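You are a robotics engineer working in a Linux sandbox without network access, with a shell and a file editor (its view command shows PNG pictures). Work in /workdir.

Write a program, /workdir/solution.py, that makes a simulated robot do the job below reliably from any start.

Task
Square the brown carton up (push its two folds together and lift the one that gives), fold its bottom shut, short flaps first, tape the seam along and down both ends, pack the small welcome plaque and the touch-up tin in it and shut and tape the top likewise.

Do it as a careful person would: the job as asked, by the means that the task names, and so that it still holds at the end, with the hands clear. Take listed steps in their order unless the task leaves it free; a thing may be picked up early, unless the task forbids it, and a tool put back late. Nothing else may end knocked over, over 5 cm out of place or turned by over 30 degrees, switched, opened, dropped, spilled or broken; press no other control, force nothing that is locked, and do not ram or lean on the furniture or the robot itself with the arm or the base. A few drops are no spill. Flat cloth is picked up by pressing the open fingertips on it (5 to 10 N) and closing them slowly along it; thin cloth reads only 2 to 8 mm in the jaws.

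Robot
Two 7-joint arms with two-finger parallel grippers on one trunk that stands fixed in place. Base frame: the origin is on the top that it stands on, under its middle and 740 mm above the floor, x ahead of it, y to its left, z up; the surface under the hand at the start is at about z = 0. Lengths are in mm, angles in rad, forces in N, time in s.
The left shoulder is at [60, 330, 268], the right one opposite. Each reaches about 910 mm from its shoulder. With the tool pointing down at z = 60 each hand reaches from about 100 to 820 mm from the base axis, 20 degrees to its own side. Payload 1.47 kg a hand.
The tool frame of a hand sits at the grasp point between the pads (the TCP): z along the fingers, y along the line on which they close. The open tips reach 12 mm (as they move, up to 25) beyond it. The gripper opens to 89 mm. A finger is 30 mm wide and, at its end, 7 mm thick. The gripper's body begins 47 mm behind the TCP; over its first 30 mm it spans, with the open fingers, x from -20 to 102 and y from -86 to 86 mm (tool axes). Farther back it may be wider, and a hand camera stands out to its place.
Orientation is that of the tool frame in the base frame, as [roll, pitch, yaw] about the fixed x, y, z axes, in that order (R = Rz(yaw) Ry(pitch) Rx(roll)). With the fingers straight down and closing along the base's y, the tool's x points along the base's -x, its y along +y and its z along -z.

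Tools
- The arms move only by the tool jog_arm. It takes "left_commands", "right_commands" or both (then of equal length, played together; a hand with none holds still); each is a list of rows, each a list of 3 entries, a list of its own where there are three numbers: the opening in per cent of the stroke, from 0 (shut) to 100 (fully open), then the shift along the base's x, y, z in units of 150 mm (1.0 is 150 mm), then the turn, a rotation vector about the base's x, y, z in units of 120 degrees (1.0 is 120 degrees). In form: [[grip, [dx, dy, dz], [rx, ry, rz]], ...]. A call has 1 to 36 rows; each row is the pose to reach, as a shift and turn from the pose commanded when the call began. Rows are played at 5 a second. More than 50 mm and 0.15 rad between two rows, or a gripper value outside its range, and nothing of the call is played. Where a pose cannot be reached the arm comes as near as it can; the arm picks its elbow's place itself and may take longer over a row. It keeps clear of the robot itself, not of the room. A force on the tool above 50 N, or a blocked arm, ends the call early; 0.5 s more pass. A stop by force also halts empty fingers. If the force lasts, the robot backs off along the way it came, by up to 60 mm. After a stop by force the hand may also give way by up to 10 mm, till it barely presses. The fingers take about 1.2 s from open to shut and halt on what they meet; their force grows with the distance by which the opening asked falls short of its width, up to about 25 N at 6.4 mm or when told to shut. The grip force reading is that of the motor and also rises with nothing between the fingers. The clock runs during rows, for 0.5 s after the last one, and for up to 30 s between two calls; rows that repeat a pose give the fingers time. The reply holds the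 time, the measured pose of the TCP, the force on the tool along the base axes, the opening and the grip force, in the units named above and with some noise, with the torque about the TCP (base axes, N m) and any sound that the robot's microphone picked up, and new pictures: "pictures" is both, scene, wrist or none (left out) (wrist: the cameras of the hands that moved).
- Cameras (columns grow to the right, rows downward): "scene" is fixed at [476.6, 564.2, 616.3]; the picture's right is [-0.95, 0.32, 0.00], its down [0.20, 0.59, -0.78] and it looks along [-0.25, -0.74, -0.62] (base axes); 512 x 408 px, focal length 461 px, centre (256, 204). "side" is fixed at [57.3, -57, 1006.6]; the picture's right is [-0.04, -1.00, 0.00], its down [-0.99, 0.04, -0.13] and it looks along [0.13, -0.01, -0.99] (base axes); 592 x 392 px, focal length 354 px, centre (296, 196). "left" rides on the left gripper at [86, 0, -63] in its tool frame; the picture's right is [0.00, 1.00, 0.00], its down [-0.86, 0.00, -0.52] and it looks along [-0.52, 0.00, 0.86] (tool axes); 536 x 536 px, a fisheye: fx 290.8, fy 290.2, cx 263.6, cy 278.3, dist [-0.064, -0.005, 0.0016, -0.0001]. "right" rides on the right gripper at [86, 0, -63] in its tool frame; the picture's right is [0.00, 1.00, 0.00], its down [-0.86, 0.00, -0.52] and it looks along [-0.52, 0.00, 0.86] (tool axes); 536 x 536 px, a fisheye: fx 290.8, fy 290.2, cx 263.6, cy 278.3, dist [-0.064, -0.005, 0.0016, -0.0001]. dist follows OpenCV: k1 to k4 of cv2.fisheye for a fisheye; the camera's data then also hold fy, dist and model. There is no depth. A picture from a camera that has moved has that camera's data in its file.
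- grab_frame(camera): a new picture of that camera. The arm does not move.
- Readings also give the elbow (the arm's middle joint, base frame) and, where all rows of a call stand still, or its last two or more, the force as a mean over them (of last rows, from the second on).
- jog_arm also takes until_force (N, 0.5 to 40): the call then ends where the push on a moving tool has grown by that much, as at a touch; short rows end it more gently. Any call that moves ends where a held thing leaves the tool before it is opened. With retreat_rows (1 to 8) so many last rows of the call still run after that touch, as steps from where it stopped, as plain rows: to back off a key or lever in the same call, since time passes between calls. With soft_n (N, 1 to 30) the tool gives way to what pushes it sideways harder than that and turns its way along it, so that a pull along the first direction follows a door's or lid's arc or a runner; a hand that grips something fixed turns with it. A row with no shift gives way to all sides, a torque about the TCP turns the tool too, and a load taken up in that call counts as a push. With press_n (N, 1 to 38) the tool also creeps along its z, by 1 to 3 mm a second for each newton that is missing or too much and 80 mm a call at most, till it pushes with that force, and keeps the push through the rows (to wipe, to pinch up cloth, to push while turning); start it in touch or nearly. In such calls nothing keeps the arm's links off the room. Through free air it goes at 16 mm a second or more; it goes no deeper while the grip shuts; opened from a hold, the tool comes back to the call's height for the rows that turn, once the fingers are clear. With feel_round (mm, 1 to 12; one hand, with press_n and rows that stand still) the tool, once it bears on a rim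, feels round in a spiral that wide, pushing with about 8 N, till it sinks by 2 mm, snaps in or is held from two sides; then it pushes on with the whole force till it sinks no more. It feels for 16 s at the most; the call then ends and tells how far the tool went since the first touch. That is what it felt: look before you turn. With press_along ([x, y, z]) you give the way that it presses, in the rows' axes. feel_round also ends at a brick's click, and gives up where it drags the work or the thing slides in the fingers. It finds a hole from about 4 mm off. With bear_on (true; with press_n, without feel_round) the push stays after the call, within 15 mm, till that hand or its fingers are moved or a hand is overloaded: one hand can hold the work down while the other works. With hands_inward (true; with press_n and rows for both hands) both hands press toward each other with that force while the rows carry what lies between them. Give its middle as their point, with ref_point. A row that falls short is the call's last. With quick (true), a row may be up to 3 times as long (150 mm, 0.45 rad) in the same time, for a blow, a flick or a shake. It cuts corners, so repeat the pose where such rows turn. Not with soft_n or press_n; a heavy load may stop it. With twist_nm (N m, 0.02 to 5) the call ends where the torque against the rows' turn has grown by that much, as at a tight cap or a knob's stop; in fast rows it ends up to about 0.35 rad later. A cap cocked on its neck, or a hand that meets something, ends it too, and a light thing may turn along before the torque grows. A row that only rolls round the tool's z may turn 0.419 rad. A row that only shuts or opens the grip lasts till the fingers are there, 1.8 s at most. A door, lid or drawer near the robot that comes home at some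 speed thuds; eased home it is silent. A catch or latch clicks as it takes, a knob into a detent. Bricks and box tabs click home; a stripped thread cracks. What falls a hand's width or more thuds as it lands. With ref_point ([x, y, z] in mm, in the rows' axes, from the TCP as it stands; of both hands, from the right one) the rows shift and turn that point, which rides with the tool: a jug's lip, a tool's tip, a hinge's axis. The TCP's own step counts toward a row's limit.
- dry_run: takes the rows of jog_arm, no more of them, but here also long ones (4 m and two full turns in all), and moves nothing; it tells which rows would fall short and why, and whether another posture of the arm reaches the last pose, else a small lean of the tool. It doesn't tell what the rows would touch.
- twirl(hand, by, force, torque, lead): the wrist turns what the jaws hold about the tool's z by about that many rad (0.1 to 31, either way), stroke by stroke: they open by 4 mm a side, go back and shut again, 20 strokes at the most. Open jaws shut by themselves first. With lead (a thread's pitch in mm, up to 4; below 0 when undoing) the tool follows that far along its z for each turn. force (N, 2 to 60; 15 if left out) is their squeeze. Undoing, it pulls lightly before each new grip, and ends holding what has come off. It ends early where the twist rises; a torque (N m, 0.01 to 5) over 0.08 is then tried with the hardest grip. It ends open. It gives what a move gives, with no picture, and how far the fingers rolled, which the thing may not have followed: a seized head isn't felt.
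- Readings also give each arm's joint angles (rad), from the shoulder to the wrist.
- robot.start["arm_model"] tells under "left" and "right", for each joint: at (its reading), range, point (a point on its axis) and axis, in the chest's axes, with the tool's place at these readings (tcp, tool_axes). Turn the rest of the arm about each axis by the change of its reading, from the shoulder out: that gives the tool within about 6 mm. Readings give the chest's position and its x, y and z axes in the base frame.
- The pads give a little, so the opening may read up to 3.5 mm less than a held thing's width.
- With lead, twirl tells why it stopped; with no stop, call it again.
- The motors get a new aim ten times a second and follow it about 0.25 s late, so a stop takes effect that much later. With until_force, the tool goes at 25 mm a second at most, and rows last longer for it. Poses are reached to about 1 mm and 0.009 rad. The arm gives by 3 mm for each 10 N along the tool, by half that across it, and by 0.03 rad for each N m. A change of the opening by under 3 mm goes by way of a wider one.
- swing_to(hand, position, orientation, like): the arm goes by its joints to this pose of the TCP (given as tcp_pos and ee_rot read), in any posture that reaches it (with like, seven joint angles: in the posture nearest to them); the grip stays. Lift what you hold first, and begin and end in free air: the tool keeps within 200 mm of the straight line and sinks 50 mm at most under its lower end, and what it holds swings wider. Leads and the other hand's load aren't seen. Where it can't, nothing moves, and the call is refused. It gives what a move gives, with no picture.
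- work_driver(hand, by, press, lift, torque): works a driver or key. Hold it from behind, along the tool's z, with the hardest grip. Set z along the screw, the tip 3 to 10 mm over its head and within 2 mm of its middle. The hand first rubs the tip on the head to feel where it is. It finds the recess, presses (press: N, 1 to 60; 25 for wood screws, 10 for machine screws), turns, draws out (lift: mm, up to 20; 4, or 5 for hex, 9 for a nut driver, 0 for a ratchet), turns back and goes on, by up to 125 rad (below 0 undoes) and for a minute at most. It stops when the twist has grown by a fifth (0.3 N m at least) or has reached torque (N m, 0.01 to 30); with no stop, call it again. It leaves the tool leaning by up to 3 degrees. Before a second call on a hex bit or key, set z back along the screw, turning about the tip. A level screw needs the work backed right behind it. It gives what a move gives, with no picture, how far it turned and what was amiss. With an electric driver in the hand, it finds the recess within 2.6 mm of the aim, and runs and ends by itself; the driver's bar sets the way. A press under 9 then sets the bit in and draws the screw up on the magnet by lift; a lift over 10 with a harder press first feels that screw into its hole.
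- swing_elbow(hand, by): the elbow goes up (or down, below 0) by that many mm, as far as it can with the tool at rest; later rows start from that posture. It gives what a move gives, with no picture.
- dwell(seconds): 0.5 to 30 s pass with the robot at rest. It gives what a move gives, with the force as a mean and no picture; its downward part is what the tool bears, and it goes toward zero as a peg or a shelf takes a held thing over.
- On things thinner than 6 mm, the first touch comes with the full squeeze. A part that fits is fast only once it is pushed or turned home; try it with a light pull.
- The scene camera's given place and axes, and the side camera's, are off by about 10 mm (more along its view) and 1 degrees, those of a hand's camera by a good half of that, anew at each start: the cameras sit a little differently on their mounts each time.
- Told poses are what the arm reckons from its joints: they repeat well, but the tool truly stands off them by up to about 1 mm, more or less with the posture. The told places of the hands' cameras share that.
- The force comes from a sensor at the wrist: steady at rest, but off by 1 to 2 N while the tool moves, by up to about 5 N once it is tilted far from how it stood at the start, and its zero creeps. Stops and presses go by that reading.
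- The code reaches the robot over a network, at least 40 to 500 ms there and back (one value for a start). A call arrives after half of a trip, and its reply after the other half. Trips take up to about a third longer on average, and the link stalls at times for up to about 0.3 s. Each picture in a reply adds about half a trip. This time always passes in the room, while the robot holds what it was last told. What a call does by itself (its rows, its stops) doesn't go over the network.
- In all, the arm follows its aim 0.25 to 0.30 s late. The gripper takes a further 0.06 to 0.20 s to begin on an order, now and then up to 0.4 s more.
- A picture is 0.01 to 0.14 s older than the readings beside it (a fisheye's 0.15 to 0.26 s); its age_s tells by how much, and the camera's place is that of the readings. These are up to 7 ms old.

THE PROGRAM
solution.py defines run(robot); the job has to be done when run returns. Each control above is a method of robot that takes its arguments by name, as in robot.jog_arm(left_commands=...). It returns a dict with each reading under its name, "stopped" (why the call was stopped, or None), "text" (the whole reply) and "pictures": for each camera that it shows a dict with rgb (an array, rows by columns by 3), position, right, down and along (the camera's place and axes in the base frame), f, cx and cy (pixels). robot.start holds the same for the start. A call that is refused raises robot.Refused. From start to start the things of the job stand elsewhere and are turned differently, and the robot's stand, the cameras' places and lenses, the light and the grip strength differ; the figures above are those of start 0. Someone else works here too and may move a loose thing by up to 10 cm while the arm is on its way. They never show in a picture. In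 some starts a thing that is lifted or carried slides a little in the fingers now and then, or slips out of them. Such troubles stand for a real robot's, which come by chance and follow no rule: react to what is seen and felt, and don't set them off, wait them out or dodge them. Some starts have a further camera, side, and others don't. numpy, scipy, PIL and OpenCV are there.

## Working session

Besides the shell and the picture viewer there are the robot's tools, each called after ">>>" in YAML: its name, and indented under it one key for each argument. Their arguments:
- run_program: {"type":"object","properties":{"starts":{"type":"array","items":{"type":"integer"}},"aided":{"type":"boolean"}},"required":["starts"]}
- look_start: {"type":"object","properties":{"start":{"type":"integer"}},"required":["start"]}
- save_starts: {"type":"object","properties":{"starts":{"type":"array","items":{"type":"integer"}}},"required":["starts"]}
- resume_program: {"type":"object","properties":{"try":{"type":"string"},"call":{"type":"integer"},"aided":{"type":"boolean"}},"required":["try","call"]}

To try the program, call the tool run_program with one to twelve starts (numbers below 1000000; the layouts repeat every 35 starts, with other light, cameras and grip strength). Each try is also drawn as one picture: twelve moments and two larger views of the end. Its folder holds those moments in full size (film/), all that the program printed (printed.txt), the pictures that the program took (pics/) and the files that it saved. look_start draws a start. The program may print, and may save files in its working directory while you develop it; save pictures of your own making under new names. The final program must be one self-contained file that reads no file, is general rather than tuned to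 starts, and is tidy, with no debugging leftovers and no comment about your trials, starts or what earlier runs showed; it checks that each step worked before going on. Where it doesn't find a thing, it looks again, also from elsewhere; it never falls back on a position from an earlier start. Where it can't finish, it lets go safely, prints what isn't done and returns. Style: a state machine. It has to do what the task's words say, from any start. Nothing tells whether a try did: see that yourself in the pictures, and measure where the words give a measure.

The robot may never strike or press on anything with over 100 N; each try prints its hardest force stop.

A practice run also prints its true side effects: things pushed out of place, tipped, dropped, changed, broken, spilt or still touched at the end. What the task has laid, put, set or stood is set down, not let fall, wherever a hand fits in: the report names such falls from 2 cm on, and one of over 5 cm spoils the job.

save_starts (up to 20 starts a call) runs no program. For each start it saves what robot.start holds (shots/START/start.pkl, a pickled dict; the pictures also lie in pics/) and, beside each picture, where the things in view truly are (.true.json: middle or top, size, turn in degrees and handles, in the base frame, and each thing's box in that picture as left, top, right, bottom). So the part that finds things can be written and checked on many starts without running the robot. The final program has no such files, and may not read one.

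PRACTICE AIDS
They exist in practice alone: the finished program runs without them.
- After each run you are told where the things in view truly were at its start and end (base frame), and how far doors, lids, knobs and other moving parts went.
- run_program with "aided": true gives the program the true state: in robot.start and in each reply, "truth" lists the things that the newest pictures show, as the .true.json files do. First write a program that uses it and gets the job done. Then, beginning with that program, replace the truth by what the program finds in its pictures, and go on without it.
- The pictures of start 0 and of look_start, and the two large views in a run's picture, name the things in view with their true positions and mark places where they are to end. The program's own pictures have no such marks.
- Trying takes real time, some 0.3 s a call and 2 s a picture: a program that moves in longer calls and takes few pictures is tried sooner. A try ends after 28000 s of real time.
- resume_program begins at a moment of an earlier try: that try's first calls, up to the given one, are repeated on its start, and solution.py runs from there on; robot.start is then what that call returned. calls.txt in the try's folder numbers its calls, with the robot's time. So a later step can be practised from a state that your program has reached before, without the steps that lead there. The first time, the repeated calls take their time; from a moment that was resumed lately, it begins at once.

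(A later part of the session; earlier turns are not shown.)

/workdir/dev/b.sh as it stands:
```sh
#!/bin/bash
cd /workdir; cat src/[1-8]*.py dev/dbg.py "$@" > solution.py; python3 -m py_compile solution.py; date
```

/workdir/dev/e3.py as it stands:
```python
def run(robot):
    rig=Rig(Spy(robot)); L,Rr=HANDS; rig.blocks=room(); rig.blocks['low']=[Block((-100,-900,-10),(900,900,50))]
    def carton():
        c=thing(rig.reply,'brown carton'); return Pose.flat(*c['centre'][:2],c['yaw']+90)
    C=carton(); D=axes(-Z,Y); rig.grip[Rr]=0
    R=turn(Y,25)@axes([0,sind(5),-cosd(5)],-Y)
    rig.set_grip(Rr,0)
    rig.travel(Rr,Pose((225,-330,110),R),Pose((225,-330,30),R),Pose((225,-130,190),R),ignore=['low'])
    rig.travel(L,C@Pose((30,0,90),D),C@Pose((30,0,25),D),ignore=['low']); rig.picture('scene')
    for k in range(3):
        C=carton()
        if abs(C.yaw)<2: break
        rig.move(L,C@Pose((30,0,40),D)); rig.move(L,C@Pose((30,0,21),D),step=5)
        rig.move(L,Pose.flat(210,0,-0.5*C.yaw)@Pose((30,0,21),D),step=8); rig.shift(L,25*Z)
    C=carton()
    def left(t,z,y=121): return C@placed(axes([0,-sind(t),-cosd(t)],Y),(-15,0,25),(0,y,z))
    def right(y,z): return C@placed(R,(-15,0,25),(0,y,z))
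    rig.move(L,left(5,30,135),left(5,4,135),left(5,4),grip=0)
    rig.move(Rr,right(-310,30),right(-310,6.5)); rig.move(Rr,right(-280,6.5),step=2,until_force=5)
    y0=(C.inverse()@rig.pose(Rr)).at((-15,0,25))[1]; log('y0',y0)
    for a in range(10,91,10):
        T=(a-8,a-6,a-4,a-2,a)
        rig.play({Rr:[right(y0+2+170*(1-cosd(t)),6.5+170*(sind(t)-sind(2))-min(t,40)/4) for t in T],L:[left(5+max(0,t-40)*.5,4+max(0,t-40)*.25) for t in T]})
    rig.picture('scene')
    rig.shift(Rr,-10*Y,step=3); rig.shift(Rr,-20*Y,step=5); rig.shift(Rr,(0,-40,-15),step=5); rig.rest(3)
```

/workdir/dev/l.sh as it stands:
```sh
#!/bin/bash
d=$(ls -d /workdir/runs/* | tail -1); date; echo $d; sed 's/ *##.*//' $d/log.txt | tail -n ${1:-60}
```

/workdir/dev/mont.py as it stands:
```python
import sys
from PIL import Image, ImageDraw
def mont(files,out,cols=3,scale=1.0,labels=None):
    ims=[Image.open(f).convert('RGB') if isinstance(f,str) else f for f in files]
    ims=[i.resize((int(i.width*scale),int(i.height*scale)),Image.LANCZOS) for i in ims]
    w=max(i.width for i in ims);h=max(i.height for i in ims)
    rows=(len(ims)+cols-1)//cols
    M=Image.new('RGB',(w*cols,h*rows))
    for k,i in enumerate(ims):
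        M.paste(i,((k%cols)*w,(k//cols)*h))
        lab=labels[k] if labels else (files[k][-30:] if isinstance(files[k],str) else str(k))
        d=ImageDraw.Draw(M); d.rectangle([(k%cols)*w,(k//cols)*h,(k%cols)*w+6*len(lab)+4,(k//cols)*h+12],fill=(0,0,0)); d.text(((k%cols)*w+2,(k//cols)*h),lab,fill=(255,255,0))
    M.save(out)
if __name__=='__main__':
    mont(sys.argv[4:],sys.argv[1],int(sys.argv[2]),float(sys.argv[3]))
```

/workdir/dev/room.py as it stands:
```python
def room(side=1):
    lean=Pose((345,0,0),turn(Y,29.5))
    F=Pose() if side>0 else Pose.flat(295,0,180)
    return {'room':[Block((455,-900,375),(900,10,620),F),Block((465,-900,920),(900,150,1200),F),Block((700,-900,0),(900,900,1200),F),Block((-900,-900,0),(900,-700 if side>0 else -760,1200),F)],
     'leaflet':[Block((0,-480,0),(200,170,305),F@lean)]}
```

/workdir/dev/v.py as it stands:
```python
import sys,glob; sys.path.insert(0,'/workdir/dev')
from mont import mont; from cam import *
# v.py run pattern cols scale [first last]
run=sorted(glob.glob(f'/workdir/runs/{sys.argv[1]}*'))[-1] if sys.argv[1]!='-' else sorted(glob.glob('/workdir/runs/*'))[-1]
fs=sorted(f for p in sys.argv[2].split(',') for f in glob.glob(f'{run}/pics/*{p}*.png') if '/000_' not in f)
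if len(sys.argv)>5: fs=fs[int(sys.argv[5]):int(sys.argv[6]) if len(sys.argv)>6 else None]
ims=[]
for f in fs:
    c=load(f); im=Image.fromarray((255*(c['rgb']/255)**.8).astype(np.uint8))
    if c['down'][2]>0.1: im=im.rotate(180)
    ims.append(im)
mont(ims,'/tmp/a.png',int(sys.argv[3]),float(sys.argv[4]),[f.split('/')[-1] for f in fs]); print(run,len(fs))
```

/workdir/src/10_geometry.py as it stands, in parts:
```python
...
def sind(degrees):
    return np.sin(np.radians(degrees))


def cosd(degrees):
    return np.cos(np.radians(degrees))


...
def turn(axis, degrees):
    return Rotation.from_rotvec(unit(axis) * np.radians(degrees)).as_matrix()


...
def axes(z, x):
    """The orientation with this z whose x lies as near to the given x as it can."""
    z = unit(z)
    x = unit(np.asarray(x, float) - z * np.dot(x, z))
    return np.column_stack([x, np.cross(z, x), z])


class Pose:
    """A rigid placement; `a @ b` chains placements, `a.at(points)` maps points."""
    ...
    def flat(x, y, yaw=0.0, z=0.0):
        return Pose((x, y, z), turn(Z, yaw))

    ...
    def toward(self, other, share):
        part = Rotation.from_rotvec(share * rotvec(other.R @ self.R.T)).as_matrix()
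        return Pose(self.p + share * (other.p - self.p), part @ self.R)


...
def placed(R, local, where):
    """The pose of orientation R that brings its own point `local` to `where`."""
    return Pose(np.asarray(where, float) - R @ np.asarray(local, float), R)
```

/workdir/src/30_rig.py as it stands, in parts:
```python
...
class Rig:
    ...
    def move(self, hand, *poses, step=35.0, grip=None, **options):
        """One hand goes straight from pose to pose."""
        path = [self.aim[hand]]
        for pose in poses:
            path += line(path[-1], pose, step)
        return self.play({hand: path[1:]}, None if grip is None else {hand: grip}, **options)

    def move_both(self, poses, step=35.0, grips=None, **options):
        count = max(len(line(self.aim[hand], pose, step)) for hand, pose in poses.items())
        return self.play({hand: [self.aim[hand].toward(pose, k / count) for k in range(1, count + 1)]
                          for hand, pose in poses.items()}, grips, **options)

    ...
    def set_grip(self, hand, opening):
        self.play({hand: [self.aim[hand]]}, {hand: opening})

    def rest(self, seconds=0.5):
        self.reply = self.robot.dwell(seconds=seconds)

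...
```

>>> run_program:
  starts: [26]
  aided: true

```text
start 26: the program crashed; ended at 44 s after 27 calls; force stops 0; side effects: none; picture: runs/012_start26/film.png
truly, at the start (base frame, mm): brown carton middle [162.0, -36.0, 2.0], turned -107.0 degrees; small welcome plaque middle [323.0, 339.0, 10.0], turned 109.0 degrees; brown carton inside top [119.0, -23.0, 89.0], turned -107.0 degrees; touch-up tin middle [169.0, 210.0, 23.0], turned 101.0 degrees; carton leaflet middle [552.0, -96.0, 133.0], turned -73.0 degrees; brown carton left top flap middle [258.0, -29.0, 9.0], turned to 0.0 degrees (shut 90.0, open 0.0); brown carton front top flap middle [251.0, -63.0, 2.0], turned to 0.0 degrees (shut 90.0, open 0.0); brown carton left wall middle [172.0, -2.0, 9.0], turned to 2.0 degrees (shut 90.0, open 0.0); brown carton back top flap middle [201.0, -226.0, 12.0], turned to 0.0 degrees (shut 90.0, open 0.0); brown carton left bottom flap middle [86.0, 24.0, 9.0], turned to 0.0 degrees (shut 90.0, open 0.0); brown carton front bottom flap middle [72.0, -8.0, 2.0], turned to 0.0 degrees (shut 90.0, open 0.0); brown carton back wall middle [112.0, -198.0, 12.0], turned to 178.0 degrees (shut 90.0, open 0.0)
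truly, at the end (base frame, mm): brown carton middle [212.0, -9.0, 2.0], turned -104.0 degrees; small welcome plaque middle [323.0, 339.0, 10.0], turned 109.0 degrees; brown carton inside top [169.0, 2.0, 89.0], turned -104.0 degrees; touch-up tin middle [169.0, 210.0, 23.0], turned 101.0 degrees; brown carton left wall middle [221.0, 25.0, 9.0], turned to 2.0 degrees (shut 90.0, open 0.0); brown carton right wall middle [162.0, -208.0, 5.0], turned to 2.0 degrees (shut 90.0, open 0.0); brown carton left bottom flap middle [133.0, 47.0, 9.0], turned to 0.0 degrees (shut 90.0, open 0.0); brown carton left top flap middle [308.0, 3.0, 8.0], turned to 0.3 degrees (shut 90.0, open 0.0); brown carton right top flap middle [250.0, -230.0, 5.0], turned to -0.0 degrees (shut 90.0, open 0.0); brown carton back wall middle [171.0, -174.0, 12.0], turned to 178.0 degrees (shut 90.0, open 0.0); brown carton front bottom flap middle [121.0, 14.0, 2.0], turned to 0.0 degrees (shut 90.0, open 0.0); brown carton front top flap middle [303.0, -32.0, 2.0], turned to 0.0 degrees (shut 90.0, open 0.0); brown carton back top flap middle [262.0, -197.0, 12.0], turned to 0.0 degrees (shut 90.0, open 0.0); brown carton right bottom flap middle [75.0, -186.0, 5.0], turned to -0.0 degrees (shut 90.0, open 0.0); red tape gun middle [153.0, -525.0, 29.0], turned -12.0 degrees; brown carton back bottom flap middle [80.0, -151.0, 12.0], turned to 0.0 degrees (shut 90.0, open 0.0)
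truly, parts that move: brown carton left top flap turns from 90 (shut) to 0 (open) degrees: 0 at the start, 0 to 0.3 on the way, 0.3 at the end; brown carton front top flap turns from 90 (shut) to 0 (open) degrees: 0 at the start, 0 to 0 on the way, 0 at the end; brown carton left wall turns from 90 (shut) to 0 (open) degrees: 2 at the start, 2 to 2 on the way, 2 at the end; brown carton back top flap turns from 90 (shut) to 0 (open) degrees: 0 at the start, 0 to 0 on the way, 0 at the end; brown carton left bottom flap turns from 90 (shut) to 0 (open) degrees: 0 at the start, 0 to 0 on the way, 0 at the end; brown carton front bottom flap turns from 90 (shut) to 0 (open) degrees: 0 at the start, 0 to 0 on the way, 0 at the end; brown carton back wall turns from 90 (shut) to 0 (open) degrees: 178 at the start, 178 to 178 on the way, 178 at the end; brown carton back bottom flap turns from 90 (shut) to 0 (open) degrees: 0 at the start, 0 to 0 on the way, 0 at the end
Traceback (most recent call last):
  File "solution.py", line 493, in run
    rig.play({Rr:[right(y0+2+170*(1-cosd(t)),6.5+170*(sind(t)-sind(2))-min(t,40)/4) for t in T],L:[left(5+max(0,t-40)*.5,4+max(0,t-40)*.25) for t in T]})
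    ~~~~~~~~^^^^^^^^^^^^^^^^^^^^^^^^^^^^^^^^^^^^^^^^^^^^^^^^^^^^^^^^^^^^^^^^^^^^^^^^^^^^^^^^^^^^^^^^^^^^^^^^^^^^^^^^^^^^^^^^^^^^^^^^^^^^^^^^^^^^^^^^^^^^^
  File "solution.py", line 358, in play
    self.reply = self.robot.jog_arm(**rows, **options)
                 ~~~~~~~~~~~~~~~~~~^^^^^^^^^^^^^^^^^^^
  File "solution.py", line 455, in f
    try: r=getattr(s._r,name)(**kw)
           ~~~~~~~~~~~~~~~~~~^^^^^^
Refused: row 1 steps farther than a row can; nothing moved
```

```bash
cd /workdir; dev/l.sh; python3 dev/v.py - scene 2 1.3
```

```text
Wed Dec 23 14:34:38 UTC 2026
/workdir/runs/012_start26
1 jog_a 2.2 R[391,-6,260] F[0.1,-0.1,-0.0] w0 bw=178 lw=2 C[162,-36,2] y-107 t0
2 swing 4.6 R[338,126,454] F[0.2,-1.4,-0.3] w0  C[162,-36,2] y-107 t0
3 swing 6.8 R[268,-17,154] F[0.6,-1.2,0.2] w0 bw=178 lw=2 C[162,-36,2] y-107 t0
4 swing 8.8 R[349,-133,211] F[0.2,-0.3,-0.3] w0 bw=178 lw=2 C[162,-36,2] y-107 t0
5 swing 11.3 R[225,-330,110] F[-0.8,0.6,-0.6] w0 bw=178 lw=2 C[162,-36,2] y-107 t0
6 swing 14.1 L[349,-34,474] F[-0.3,0.0,-0.2] w89 bw=178 lw=2 C[162,-36,2] y-107 t0
7 swing 15.8 L[191,-44,89] F[-0.9,0.4,-0.2] w89 bw=178 lw=2 C[162,-36,2] y-107 t0
8 grab_frame scene 
9 jog_a 18.2 L[191,-45,41] F[-0.2,0.1,0.2] w89 bw=178 lw=2 C[162,-36,2] y-107 t0
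10 jog_a 19.8 L[191,-45,24] F[-0.7,2.6,7.0] w89 bw=178 lw=2 C[162,-36,2] y-107 t0
11 jog_a 22.4 L[239,3,24] F[-2.1,-1.4,4.9] w89 bw=178 lw=2 C[204,-11,2] y-104 t0
12 jog_a 23.4 L[240,5,46] F[-0.4,0.0,0.0] w89 bw=178 lw=2 C[204,-11,2] y-104 t0
13 jog_a 25.1 L[233,-18,40] F[-0.1,0.1,0.2] w89 bw=178 lw=2 C[204,-11,2] y-104 t0
14 jog_a 26.7 L[233,-19,24] F[-1.0,2.5,6.7] w89 bw=178 lw=2 C[204,-12,2] y-104 t0
15 jog_a 28.1 L[239,1,23] F[-2.6,-1.7,5.8] w89 bw=178 lw=2 C[210,-9,2] y-104 t0
16 jog_a 29.1 L[240,4,46] F[-0.8,0.2,0.3] w89 bw=178 lw=2 C[210,-9,2] y-104 t0
17 jog_a 30.6 L[239,-16,40] F[-0.5,0.0,0.4] w89 bw=178 lw=2 C[210,-9,2] y-104 t0
18 jog_a 32.2 L[239,-17,24] F[-2.0,2.4,6.8] w89 bw=178 lw=2 C[211,-10,2] y-104 t0
19 jog_a 33.6 L[239,1,24] F[-2.4,-1.6,5.8] w89 bw=178 lw=2 C[212,-9,2] y-104 t0
20 jog_a 34.6 L[240,4,46] F[-0.3,-0.3,0.0] w89 bw=178 lw=2 C[212,-9,2] y-104 t0
21 jog_a 36.6 L[245,125,28] F[-0.3,-0.3,0.3] w0 bw=178 lw=2 C[212,-9,2] y-104 t0
22 jog_a 38.8 R[164,-329,67] F[-1.0,0.5,-0.6] w0 bw=178 lw=2 C[212,-9,2] y-104 t0  !! right hand out of reach, approached as far as the arm can: row 3 (row 3: the arm would meet the robot's body; short by 27.0 mm and 0.07 rad)
23 jog_a 40.2 R[164,-328,66] F[-0.7,0.4,-0.8] w0 bw=178 lw=2 C[212,-9,2] y-104 t0  !! right hand out of reach, approached as far as the arm can: row 3 (row 3: the arm would meet the robot's body; short by 4.0 mm and 0.0 rad)
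y0 -304.80325757834834
24 jog_a 41.3 L[245,125,28] F[-0.2,0.1,0.2] w0 R[164,-328,66] F[-0.6,0.4,-0.8] w0 bw=178 lw=2 C[212,-9,2] y-104 t0  !! right hand out of reach, approached as far as the arm can: row 1 (row 1: the arm would meet the robot's body; short by 43.0 mm and 0.052 rad)
25 jog_a 42.3 L[245,125,28] F[-0.3,0.2,0.2] w0 R[164,-328,66] F[-0.7,0.4,-0.8] w0 bw=178 lw=2 C[212,-9,2] y-104 t0  !! right hand out of reach, approached as far as the arm can: row 1 (row 1: the arm would meet the robot's body; short by 24.0 mm and 0.07 rad)
26 jog_a 43.4 L[245,125,28] F[-0.3,0.3,0.2] w0 R[164,-328,66] F[-0.8,0.4,-0.9] w0 bw=178 lw=2 C[212,-9,2] y-104 t0  !! right hand out of reach, approached as far as the arm can: row 1 (row 1: the arm would meet the robot's body; short by 28.0 mm and 0.052 rad)
27 jog_arm REFUSED row 1 steps farther than a row can; nothing moved
/workdir/runs/012_start26 1
```

View /tmp/a.png

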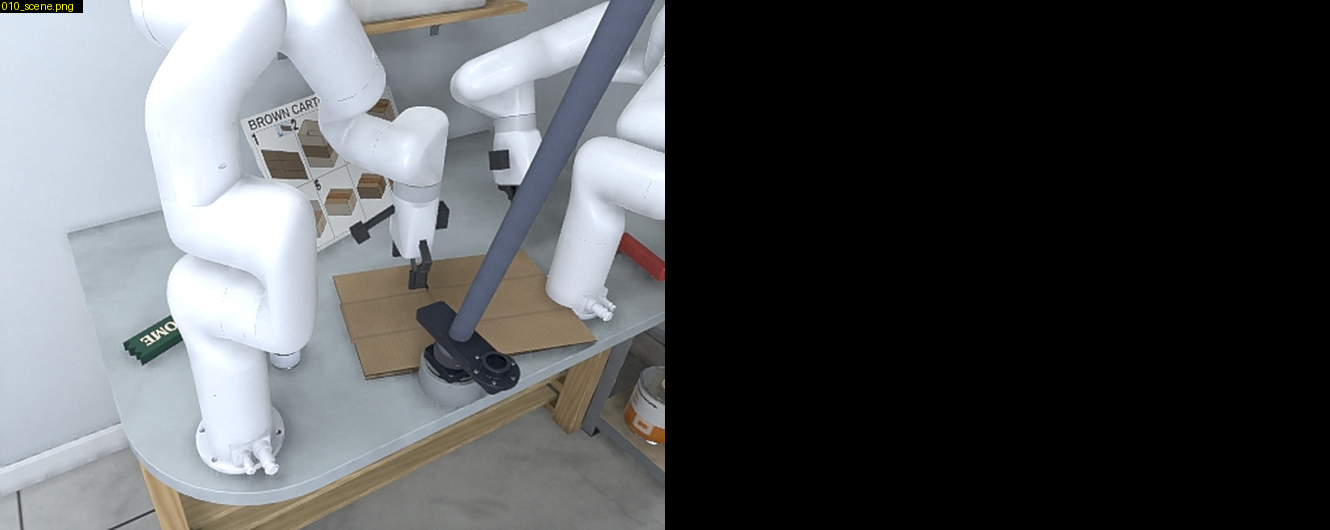

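```bash
cd /workdir; python3 - <<'E'
s=open('dev/e3.py').read()
a=s.index("    rig.set_grip(Rr,0)"); b=s.index("    C=carton()\n    def left")
s=s[:a]+'''    DL=axes([0,-sind(15),-cosd(15)],Y); DR=turn(Y,15)@axes([0,sind(15),-cosd(15)],-Y)
    def hands(C,z): return {L:C@placed(DL,(15,0,25),(35,100,z[0])),Rr:C@placed(DR,(15,0,25),(35,-110,z[1]))}
    rig.move(L,hands(C,(40,40))[L],grip=0)
    rig.move_both(hands(C,(25,25))); rig.move_both(hands(C,(2,6)),step=5); rig.rest()
    for k in range(1,4): rig.move_both(hands(C.toward(Pose.flat(213,3,0),k/3),(2,6)),step=8)
    rig.move_both(hands(Pose.flat(213,3,0),(30,30)))
'''+s[b:]
open('dev/e3.py','w').write(s)
E
dev/b.sh dev/room.py dev/e3.py
```

```text
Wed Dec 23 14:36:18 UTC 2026
```

>>> resume_program:
  try: "012_start26"
  call: 7
  aided: true

```text
start 26: the program ran to its end; ended at 65 s after 25 calls; force stops 0; side effects: none; picture: runs/013_start26/film.png
truly, at the start (base frame, mm): brown carton middle [162.0, -36.0, 2.0], turned -107.0 degrees; small welcome plaque middle [323.0, 339.0, 10.0], turned 109.0 degrees; brown carton inside top [119.0, -23.0, 89.0], turned -107.0 degrees; touch-up tin middle [169.0, 210.0, 23.0], turned 101.0 degrees; carton leaflet middle [552.0, -96.0, 133.0], turned -73.0 degrees; brown carton left top flap middle [258.0, -29.0, 9.0], turned to 0.0 degrees (shut 90.0, open 0.0); brown carton front top flap middle [251.0, -63.0, 2.0], turned to 0.0 degrees (shut 90.0, open 0.0); brown carton left wall middle [172.0, -2.0, 9.0], turned to 2.0 degrees (shut 90.0, open 0.0); brown carton back top flap middle [201.0, -226.0, 12.0], turned to 0.0 degrees (shut 90.0, open 0.0); brown carton left bottom flap middle [86.0, 24.0, 9.0], turned to 0.0 degrees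 (shut 90.0, open 0.0); brown carton front bottom flap middle [72.0, -8.0, 2.0], turned to 0.0 degrees (shut 90.0, open 0.0); brown carton back wall middle [112.0, -198.0, 12.0], turned to 178.0 degrees (shut 90.0, open 0.0)
truly, at the end (base frame, mm): brown carton middle [209.0, 0.0, 2.0], turned -93.0 degrees; small welcome plaque middle [323.0, 339.0, 10.0], turned 109.0 degrees; brown carton inside top [165.0, 2.0, 89.0], turned -93.0 degrees; touch-up tin middle [169.0, 210.0, 23.0], turned 101.0 degrees; brown carton left wall middle [211.0, 35.0, 9.0], turned to 2.0 degrees (shut 90.0, open 0.0); brown carton left bottom flap middle [121.0, 39.0, 10.0], turned to -1.1 degrees (shut 90.0, open 0.0); brown carton left top flap middle [301.0, 30.0, 9.0], turned to 0.1 degrees (shut 90.0, open 0.0); brown carton back wall middle [201.0, -170.0, 12.0], turned to 178.0 degrees (shut 90.0, open 0.0); brown carton front bottom flap middle [116.0, 4.0, 3.0], turned to 1.1 degrees (shut 90.0, open 0.0); brown carton front top flap middle [303.0, -5.0, 2.0], turned to 0.0 degrees (shut 90.0, open 0.0); brown carton back top flap middle [294.0, -175.0, 11.0], turned to 0.3 degrees (shut 90.0, open 0.0); brown carton right top flap middle [289.0, -210.0, 5.0], turned to -0.0 degrees (shut 90.0, open 0.0); brown carton back bottom flap middle [107.0, -165.0, 11.0], turned to 0.7 degrees (shut 90.0, open 0.0); brown carton right bottom flap middle [109.0, -200.0, 5.0], turned to -0.3 degrees (shut 90.0, open 0.0); red tape gun middle [153.0, -525.0, 29.0], turned -12.0 degrees; carton leaflet middle [552.0, -96.0, 133.0], turned -73.0 degrees
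truly, parts that move: brown carton left top flap turns from 90 (shut) to 0 (open) degrees: 0 at the start, 0 to 0.1 on the way, 0.1 at the end; brown carton front top flap turns from 90 (shut) to 0 (open) degrees: 0 at the start, 0 to 0.1 on the way, 0 at the end; brown carton left wall turns from 90 (shut) to 0 (open) degrees: 2 at the start, 2 to 2 on the way, 2 at the end; brown carton back top flap turns from 90 (shut) to 0 (open) degrees: 0 at the start, 0 to 0.3 on the way, 0.3 at the end; brown carton left bottom flap turns from 90 (shut) to 0 (open) degrees: 0 at the start, -1.1 to 0 on the way, -1.1 at the end; brown carton front bottom flap turns from 90 (shut) to 0 (open) degrees: 0 at the start, 0 to 1.1 on the way, 1.1 at the end; brown carton back wall turns from 90 (shut) to 0 (open) degrees: 178 at the start, 178 to 178 on the way, 178 at the end; brown carton back bottom flap turns from 90 (shut) to 0 (open) degrees: 0 at the start, 0 to 0.7 on the way, 0.7 at the end
```

```bash
cd /workdir; dev/l.sh; python3 dev/v.py - scene 1 1.5 -1
```

```text
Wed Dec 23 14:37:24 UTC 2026
/workdir/runs/013_start26
1 jog_a 18.6 L[222,40,69] F[-0.6,-0.1,0.5] w0 bw=178 lw=2 C[162,-36,2] y-107 t0
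2 jog_a 20.6 L[222,40,54] F[-0.5,0.2,0.2] w0 R[173,-145,52] F[-0.2,-0.3,-0.2] w0 bw=178 lw=2 C[162,-36,2] y-107 t0
3 jog_a 22.4 L[222,40,35] F[-3.6,3.8,15.0] w0 R[174,-146,39] F[-3.1,-1.6,21.0] w0 bw=178 lw=2 C[162,-36,2] y-107 t0
4 dwell 23.6 L[222,40,35] F[-3.8,4.0,15.2] w0 R[174,-146,39] F[-3.1,-1.8,20.8] w0 bw=178 lw=2 C[162,-36,2] y-107 t0
5 jog_a 25.2 L[232,56,35] F[-0.8,-2.6,8.7] w0 R[197,-133,39] F[-9.7,-5.6,22.5] w0 bw=178 lw=2 C[177,-26,2] y-103 t0
6 jog_a 26.8 L[241,73,35] F[-1.0,-2.4,9.4] w0 R[225,-118,39] F[-8.1,-5.3,20.7] w0 bw=178 lw=2 C[193,-13,2] y-98 t0
7 jog_a 28.6 L[250,90,35] F[-0.1,-3.5,8.8] w0 R[252,-100,39] F[-7.4,-5.1,19.9] w0 bw=178 lw=2 C[209,-1,2] y-93 t0
8 jog_a 29.6 L[248,93,59] F[-0.4,0.1,0.3] w0 R[255,-99,58] F[-0.3,0.0,-0.4] w0 bw=178 lw=2 C[210,-1,2] y-92 t0
9 jog_a 31.2 L[214,136,29] F[-0.4,0.3,0.4] w0 bw=178 lw=2 C[210,-1,2] y-92 t0
10 jog_a 33.6 R[209,-328,28] F[-0.7,0.6,-0.9] w0 bw=178 lw=2 C[210,-2,2] y-92 t0
11 jog_a 37.1 R[210,-306,28] F[-0.9,0.0,-0.8] w0 bw=178 lw=2 C[210,1,2] y-92 t0  !! stopped in row 14 (right hand): touch
y0 -287.5466304931928
12 jog_a 38.9 L[213,139,28] F[-0.1,4.6,1.8] w0 R[209,-304,49] F[-1.2,-4.5,-1.1] w0 bw=178 lw=2 C[209,2,8] y-93 t3
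13 jog_a 41.5 L[214,137,28] F[-0.4,0.1,0.0] w0 R[209,-294,76] F[-0.8,0.6,-0.9] w0 bB=1 fB=1 lB=-1 bw=178 lw=2 C[209,0,2] y-93 t0
14 jog_a 43.4 L[214,137,28] F[-0.4,0.1,0.0] w0 R[209,-282,100] F[-1.1,0.7,-0.7] w0 bB=1 fB=1 lB=-1 bw=178 lw=2 C[209,0,2] y-93 t0
15 jog_a 45.2 L[214,137,28] F[-0.4,0.2,0.0] w0 R[210,-265,122] F[-1.0,0.5,-1.0] w0 bB=1 fB=1 lB=-1 bw=178 lw=2 C[209,0,2] y-93 t0
16 jog_a 47.0 L[214,139,28] F[-0.4,0.1,0.2] w0 R[210,-244,143] F[-1.0,0.7,-1.1] w0 bB=1 fB=1 lB=-1 bw=178 lw=2 C[209,0,2] y-93 t0
17 jog_a 49.6 L[214,141,29] F[-0.4,-0.1,0.2] w0 R[211,-220,160] F[-1.0,0.5,-0.9] w0 bB=1 fB=1 lB=-1 bw=178 lw=2 C[209,0,2] y-93 t0
18 jog_a 51.5 L[214,143,30] F[-0.5,0.0,0.2] w0 R[212,-193,172] F[-0.9,0.6,-1.0] w0 bB=1 fB=1 lB=-1 bw=178 lw=2 C[209,0,2] y-93 t0
19 jog_a 53.6 L[214,144,30] F[-0.2,0.0,0.2] w0 R[213,-164,180] F[-0.9,0.6,-1.0] w0 bB=1 fB=1 lB=-1 bw=178 lw=2 C[209,0,2] y-93 t0
20 jog_a 55.5 L[214,145,31] F[-0.2,0.0,0.2] w0 R[214,-135,182] F[-1.0,0.5,-0.8] w0 bB=1 fB=1 lB=-1 bw=178 lw=2 C[209,0,2] y-93 t0
21 grab_frame scene 
22 jog_a 57.4 R[214,-145,182] F[-0.9,0.7,-0.9] w0 bB=1 fB=1 lB=-1 bw=178 lw=2 C[209,0,2] y-93 t0
23 jog_a 59.0 R[214,-165,182] F[-1.0,0.6,-0.9] w0 bB=1 fB=1 lB=-1 bw=178 lw=2 C[209,0,2] y-93 t0
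24 jog_a 61.6 R[214,-205,167] F[-1.1,0.6,-0.9] w0 bB=1 fB=1 lB=-1 bw=178 lw=2 C[209,0,2] y-93 t0
25 dwell 65.4 L[214,145,31] F[-0.1,0.1,-0.0] w0 R[214,-205,167] F[-1.1,0.6,-0.9] w0 bB=1 fB=1 lB=-1 bw=178 lw=2 C[209,0,2] y-93 t0
/workdir/runs/013_start26 1
```

View /tmp/a.png

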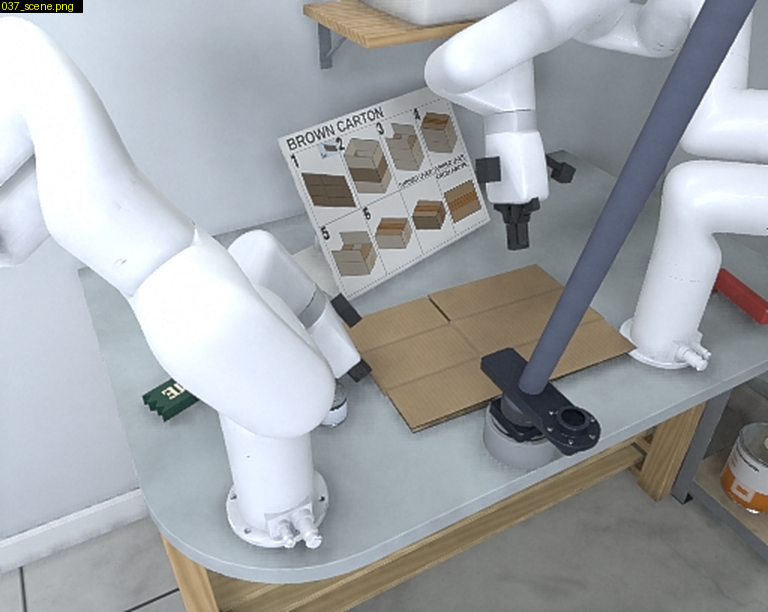

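```bash
cd /workdir && ls . src dev runs && cat src/10_geometry.py src/30_rig.py
```

```text
.:
__pycache__
dev
pics
runs
shots
solution.py
src
start0

dev:
b.sh
cam.py
dbg.py
e1.py
e2.py
e3.py
e4.py
kin.py
l.sh
lib0.py
mont.py
off.py
room.py
summ.py
v.py

runs:
003_start0
004_start0
005_start0
006_start0
007_start0
008_start22
009_start0
010_start5
011_start5
012_start26
013_start26

src:
10_geometry.py
20_arms.py
30_rig.py
40_view.py
import cv2
import numpy as np
from scipy import ndimage, optimize
from scipy.spatial.transform import Rotation

X, Y, Z = np.eye(3)
HANDS = ("left", "right")
SIDE = {"left": 1, "right": -1}
OTHER = {"left": "right", "right": "left"}


class Trouble(Exception):
    """A step did not work."""


# ---------------------------------------------------------------- geometry

def vec(*values):
    return np.array(values, float)


def norm(v):
    return np.linalg.norm(v, axis=-1)


def unit(v):
    v = np.asarray(v, float)
    return v / norm(v)[..., None]


def sind(degrees):
    return np.sin(np.radians(degrees))


def cosd(degrees):
    return np.cos(np.radians(degrees))


def wrap(degrees, period=360):
    return (degrees + period / 2) % period - period / 2


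def turn(axis, degrees):
    return Rotation.from_rotvec(unit(axis) * np.radians(degrees)).as_matrix()


def rotvec(matrix):
    return Rotation.from_matrix(matrix).as_rotvec()


def axes(z, x):
    """The orientation with this z whose x lies as near to the given x as it can."""
    z = unit(z)
    x = unit(np.asarray(x, float) - z * np.dot(x, z))
    return np.column_stack([x, np.cross(z, x), z])


class Pose:
    """A rigid placement; `a @ b` chains placements, `a.at(points)` maps points."""

    def __init__(self, p=(0, 0, 0), R=np.eye(3)):
        self.p, self.R = np.array(p, float), np.array(R, float)

    @staticmethod
    def flat(x, y, yaw=0.0, z=0.0):
        return Pose((x, y, z), turn(Z, yaw))

    @property
    def yaw(self):
        return np.degrees(np.arctan2(self.R[1, 0], self.R[0, 0]))

    def __matmul__(self, other):
        return Pose(self.at(other.p), self.R @ other.R)

    def at(self, points):
        return np.asarray(points, float) @ self.R.T + self.p

    def inverse(self):
        return Pose(-self.R.T @ self.p, self.R.T)

    def shifted(self, by):
        return Pose(self.p + by, self.R)

    def turned(self, R, about):
        return Pose(about + R @ (self.p - about), R @ self.R)

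    def gap(self, other):
        return norm(other.p - self.p), norm(rotvec(other.R @ self.R.T))

    def toward(self, other, share):
        part = Rotation.from_rotvec(share * rotvec(other.R @ self.R.T)).as_matrix()
        return Pose(self.p + share * (other.p - self.p), part @ self.R)


def line(start, end, step=35.0, step_turn=0.13):
    """Poses after `start` up to `end`, no farther apart than the steps."""
    way, angle = start.gap(end)
    count = int(max(1, np.ceil(way / step), np.ceil(angle / step_turn)))
    return [start.toward(end, k / count) for k in range(1, count + 1)]


def placed(R, local, where):
    """The pose of orientation R that brings its own point `local` to `where`."""
    return Pose(np.asarray(where, float) - R @ np.asarray(local, float), R)


# ---------------------------------------------------------------- moving the robot

class Rig:
    """The robot's controls in terms of poses, with what has to be kept clear of."""

    def __init__(self, robot):
        self.robot, self.reply = robot, robot.start
        self.aim = {hand: self.pose(hand) for hand in HANDS}
        self.grip = {hand: min(100.0, self.width(hand) / 0.888) for hand in HANDS}
        self.load = {hand: np.zeros((0, 4)) for hand in HANDS}
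        self.blocks = {}

    def pose(self, hand):
        R = Rotation.from_euler("xyz", self.reply[hand + "_ee_rot"]).as_matrix()
        return Pose(self.reply[hand + "_tcp_pos"], R)

    def joints(self, hand):
        return vec(*self.reply[hand + "_joint angles"])

    def width(self, hand):
        return self.reply[hand + "_gripper_width"]

    def force(self, hand):
        return vec(*self.reply.get(hand + "_mean force", self.reply[hand + "_force"]))

    def picture(self, camera):
        return View(self.robot.grab_frame(camera=camera)["pictures"][camera])

    def tool_balls(self, hand):
        jaws = JAW_BALLS * vec(1, 0.3 + 0.007 * self.grip[hand], 1, 1)
        return np.vstack([jaws, self.load[hand]])

    def space(self, hand, ignore=(), alone=False):
        other = OTHER[hand]
        centres, radii, _ = arm_balls(other, self.joints(other), self.tool_balls(other))
        blocks = [block for name, some in self.blocks.items() if name not in ignore for block in some]
        return Space(hand, self.tool_balls(hand), None if alone else (centres, radii), blocks)

    def play(self, paths, grips=None, **options):
        """Plays lists of poses, one a hand; tells whether they ran to their end."""
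        self.grip.update(grips or {})
        count = max(len(path) for path in paths.values())
        for first in range(0, count, 36):
            rows = {}
            for hand, path in paths.items():
                part = [path[min(k, len(path) - 1)] for k in range(first, min(first + 36, count))]
                start = self.aim[hand]
                rows[hand + "_commands"] = [
                    [float(self.grip[hand]), ((pose.p - start.p) / 150).tolist(),
                     (rotvec(pose.R @ start.R.T) / np.radians(120)).tolist()] for pose in part]
                self.aim[hand] = part[-1]
            self.reply = self.robot.jog_arm(**rows, **options)
            astray = [hand for hand in paths if self.reply["stopped"]
                      or np.any(np.array(self.aim[hand].gap(self.pose(hand))) > (14, 0.09))]
            for hand in astray:
                self.aim[hand] = self.pose(hand)
            if astray:
                return False
        return True

    def move(self, hand, *poses, step=35.0, grip=None, **options):
        """One hand goes straight from pose to pose."""
        path = [self.aim[hand]]
        for pose in poses:
            path += line(path[-1], pose, step)
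        return self.play({hand: path[1:]}, None if grip is None else {hand: grip}, **options)

    def move_both(self, poses, step=35.0, grips=None, **options):
        count = max(len(line(self.aim[hand], pose, step)) for hand, pose in poses.items())
        return self.play({hand: [self.aim[hand].toward(pose, k / count) for k in range(1, count + 1)]
                          for hand, pose in poses.items()}, grips, **options)

    def shift(self, hand, by, **options):
        return self.move(hand, self.aim[hand].shifted(by), **options)

    def set_grip(self, hand, opening):
        self.play({hand: [self.aim[hand]]}, {hand: opening})

    def rest(self, seconds=0.5):
        self.reply = self.robot.dwell(seconds=seconds)

    def swing(self, hand, q, halvings=2):
        """Goes straight in the joints to posture q, in parts that keep the tool near its chord."""
        start = self.joints(hand)
        tips = link_frames(hand, np.linspace(start, q, 12))[0][:, 6]
        tame = (norm(tips - np.linspace(tips[0], tips[-1], 12)).max() < 120
                and tips[:, 2].min() > tips[[0, -1], 2].min() - 30)
        if tame:
            pose = tool_pose(hand, q)
            try:
                self.reply = self.robot.swing_to(
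                    hand=hand, position=pose.p.tolist(), like=q.tolist(),
                    orientation=Rotation.from_matrix(pose.R).as_euler("xyz").tolist())
            except self.robot.Refused:
                if not halvings:
                    return False
                halvings -= 1
            else:
                self.aim[hand] = self.pose(hand) if self.reply["stopped"] else pose
                return not self.reply["stopped"]
        return self.swing(hand, (start + q) / 2, halvings) and self.swing(hand, q, halvings)

    def travel(self, hand, *poses, ignore=(), alone=False):
        """Goes by a free way to the first pose, in a posture that suits the following ones."""
        space = self.space(hand)
        postures = self.space(hand, ignore, alone).postures(poses, self.joints(hand))
        for q in [q for q in postures if space.clearance(q)[0] > -5][:4]:
            way = space.way(self.joints(hand), q)
            if way and all(self.swing(hand, stop) for stop in way):
                return
        raise Trouble(f"the {hand} arm finds no way to {poses[0].p.round()}")
```

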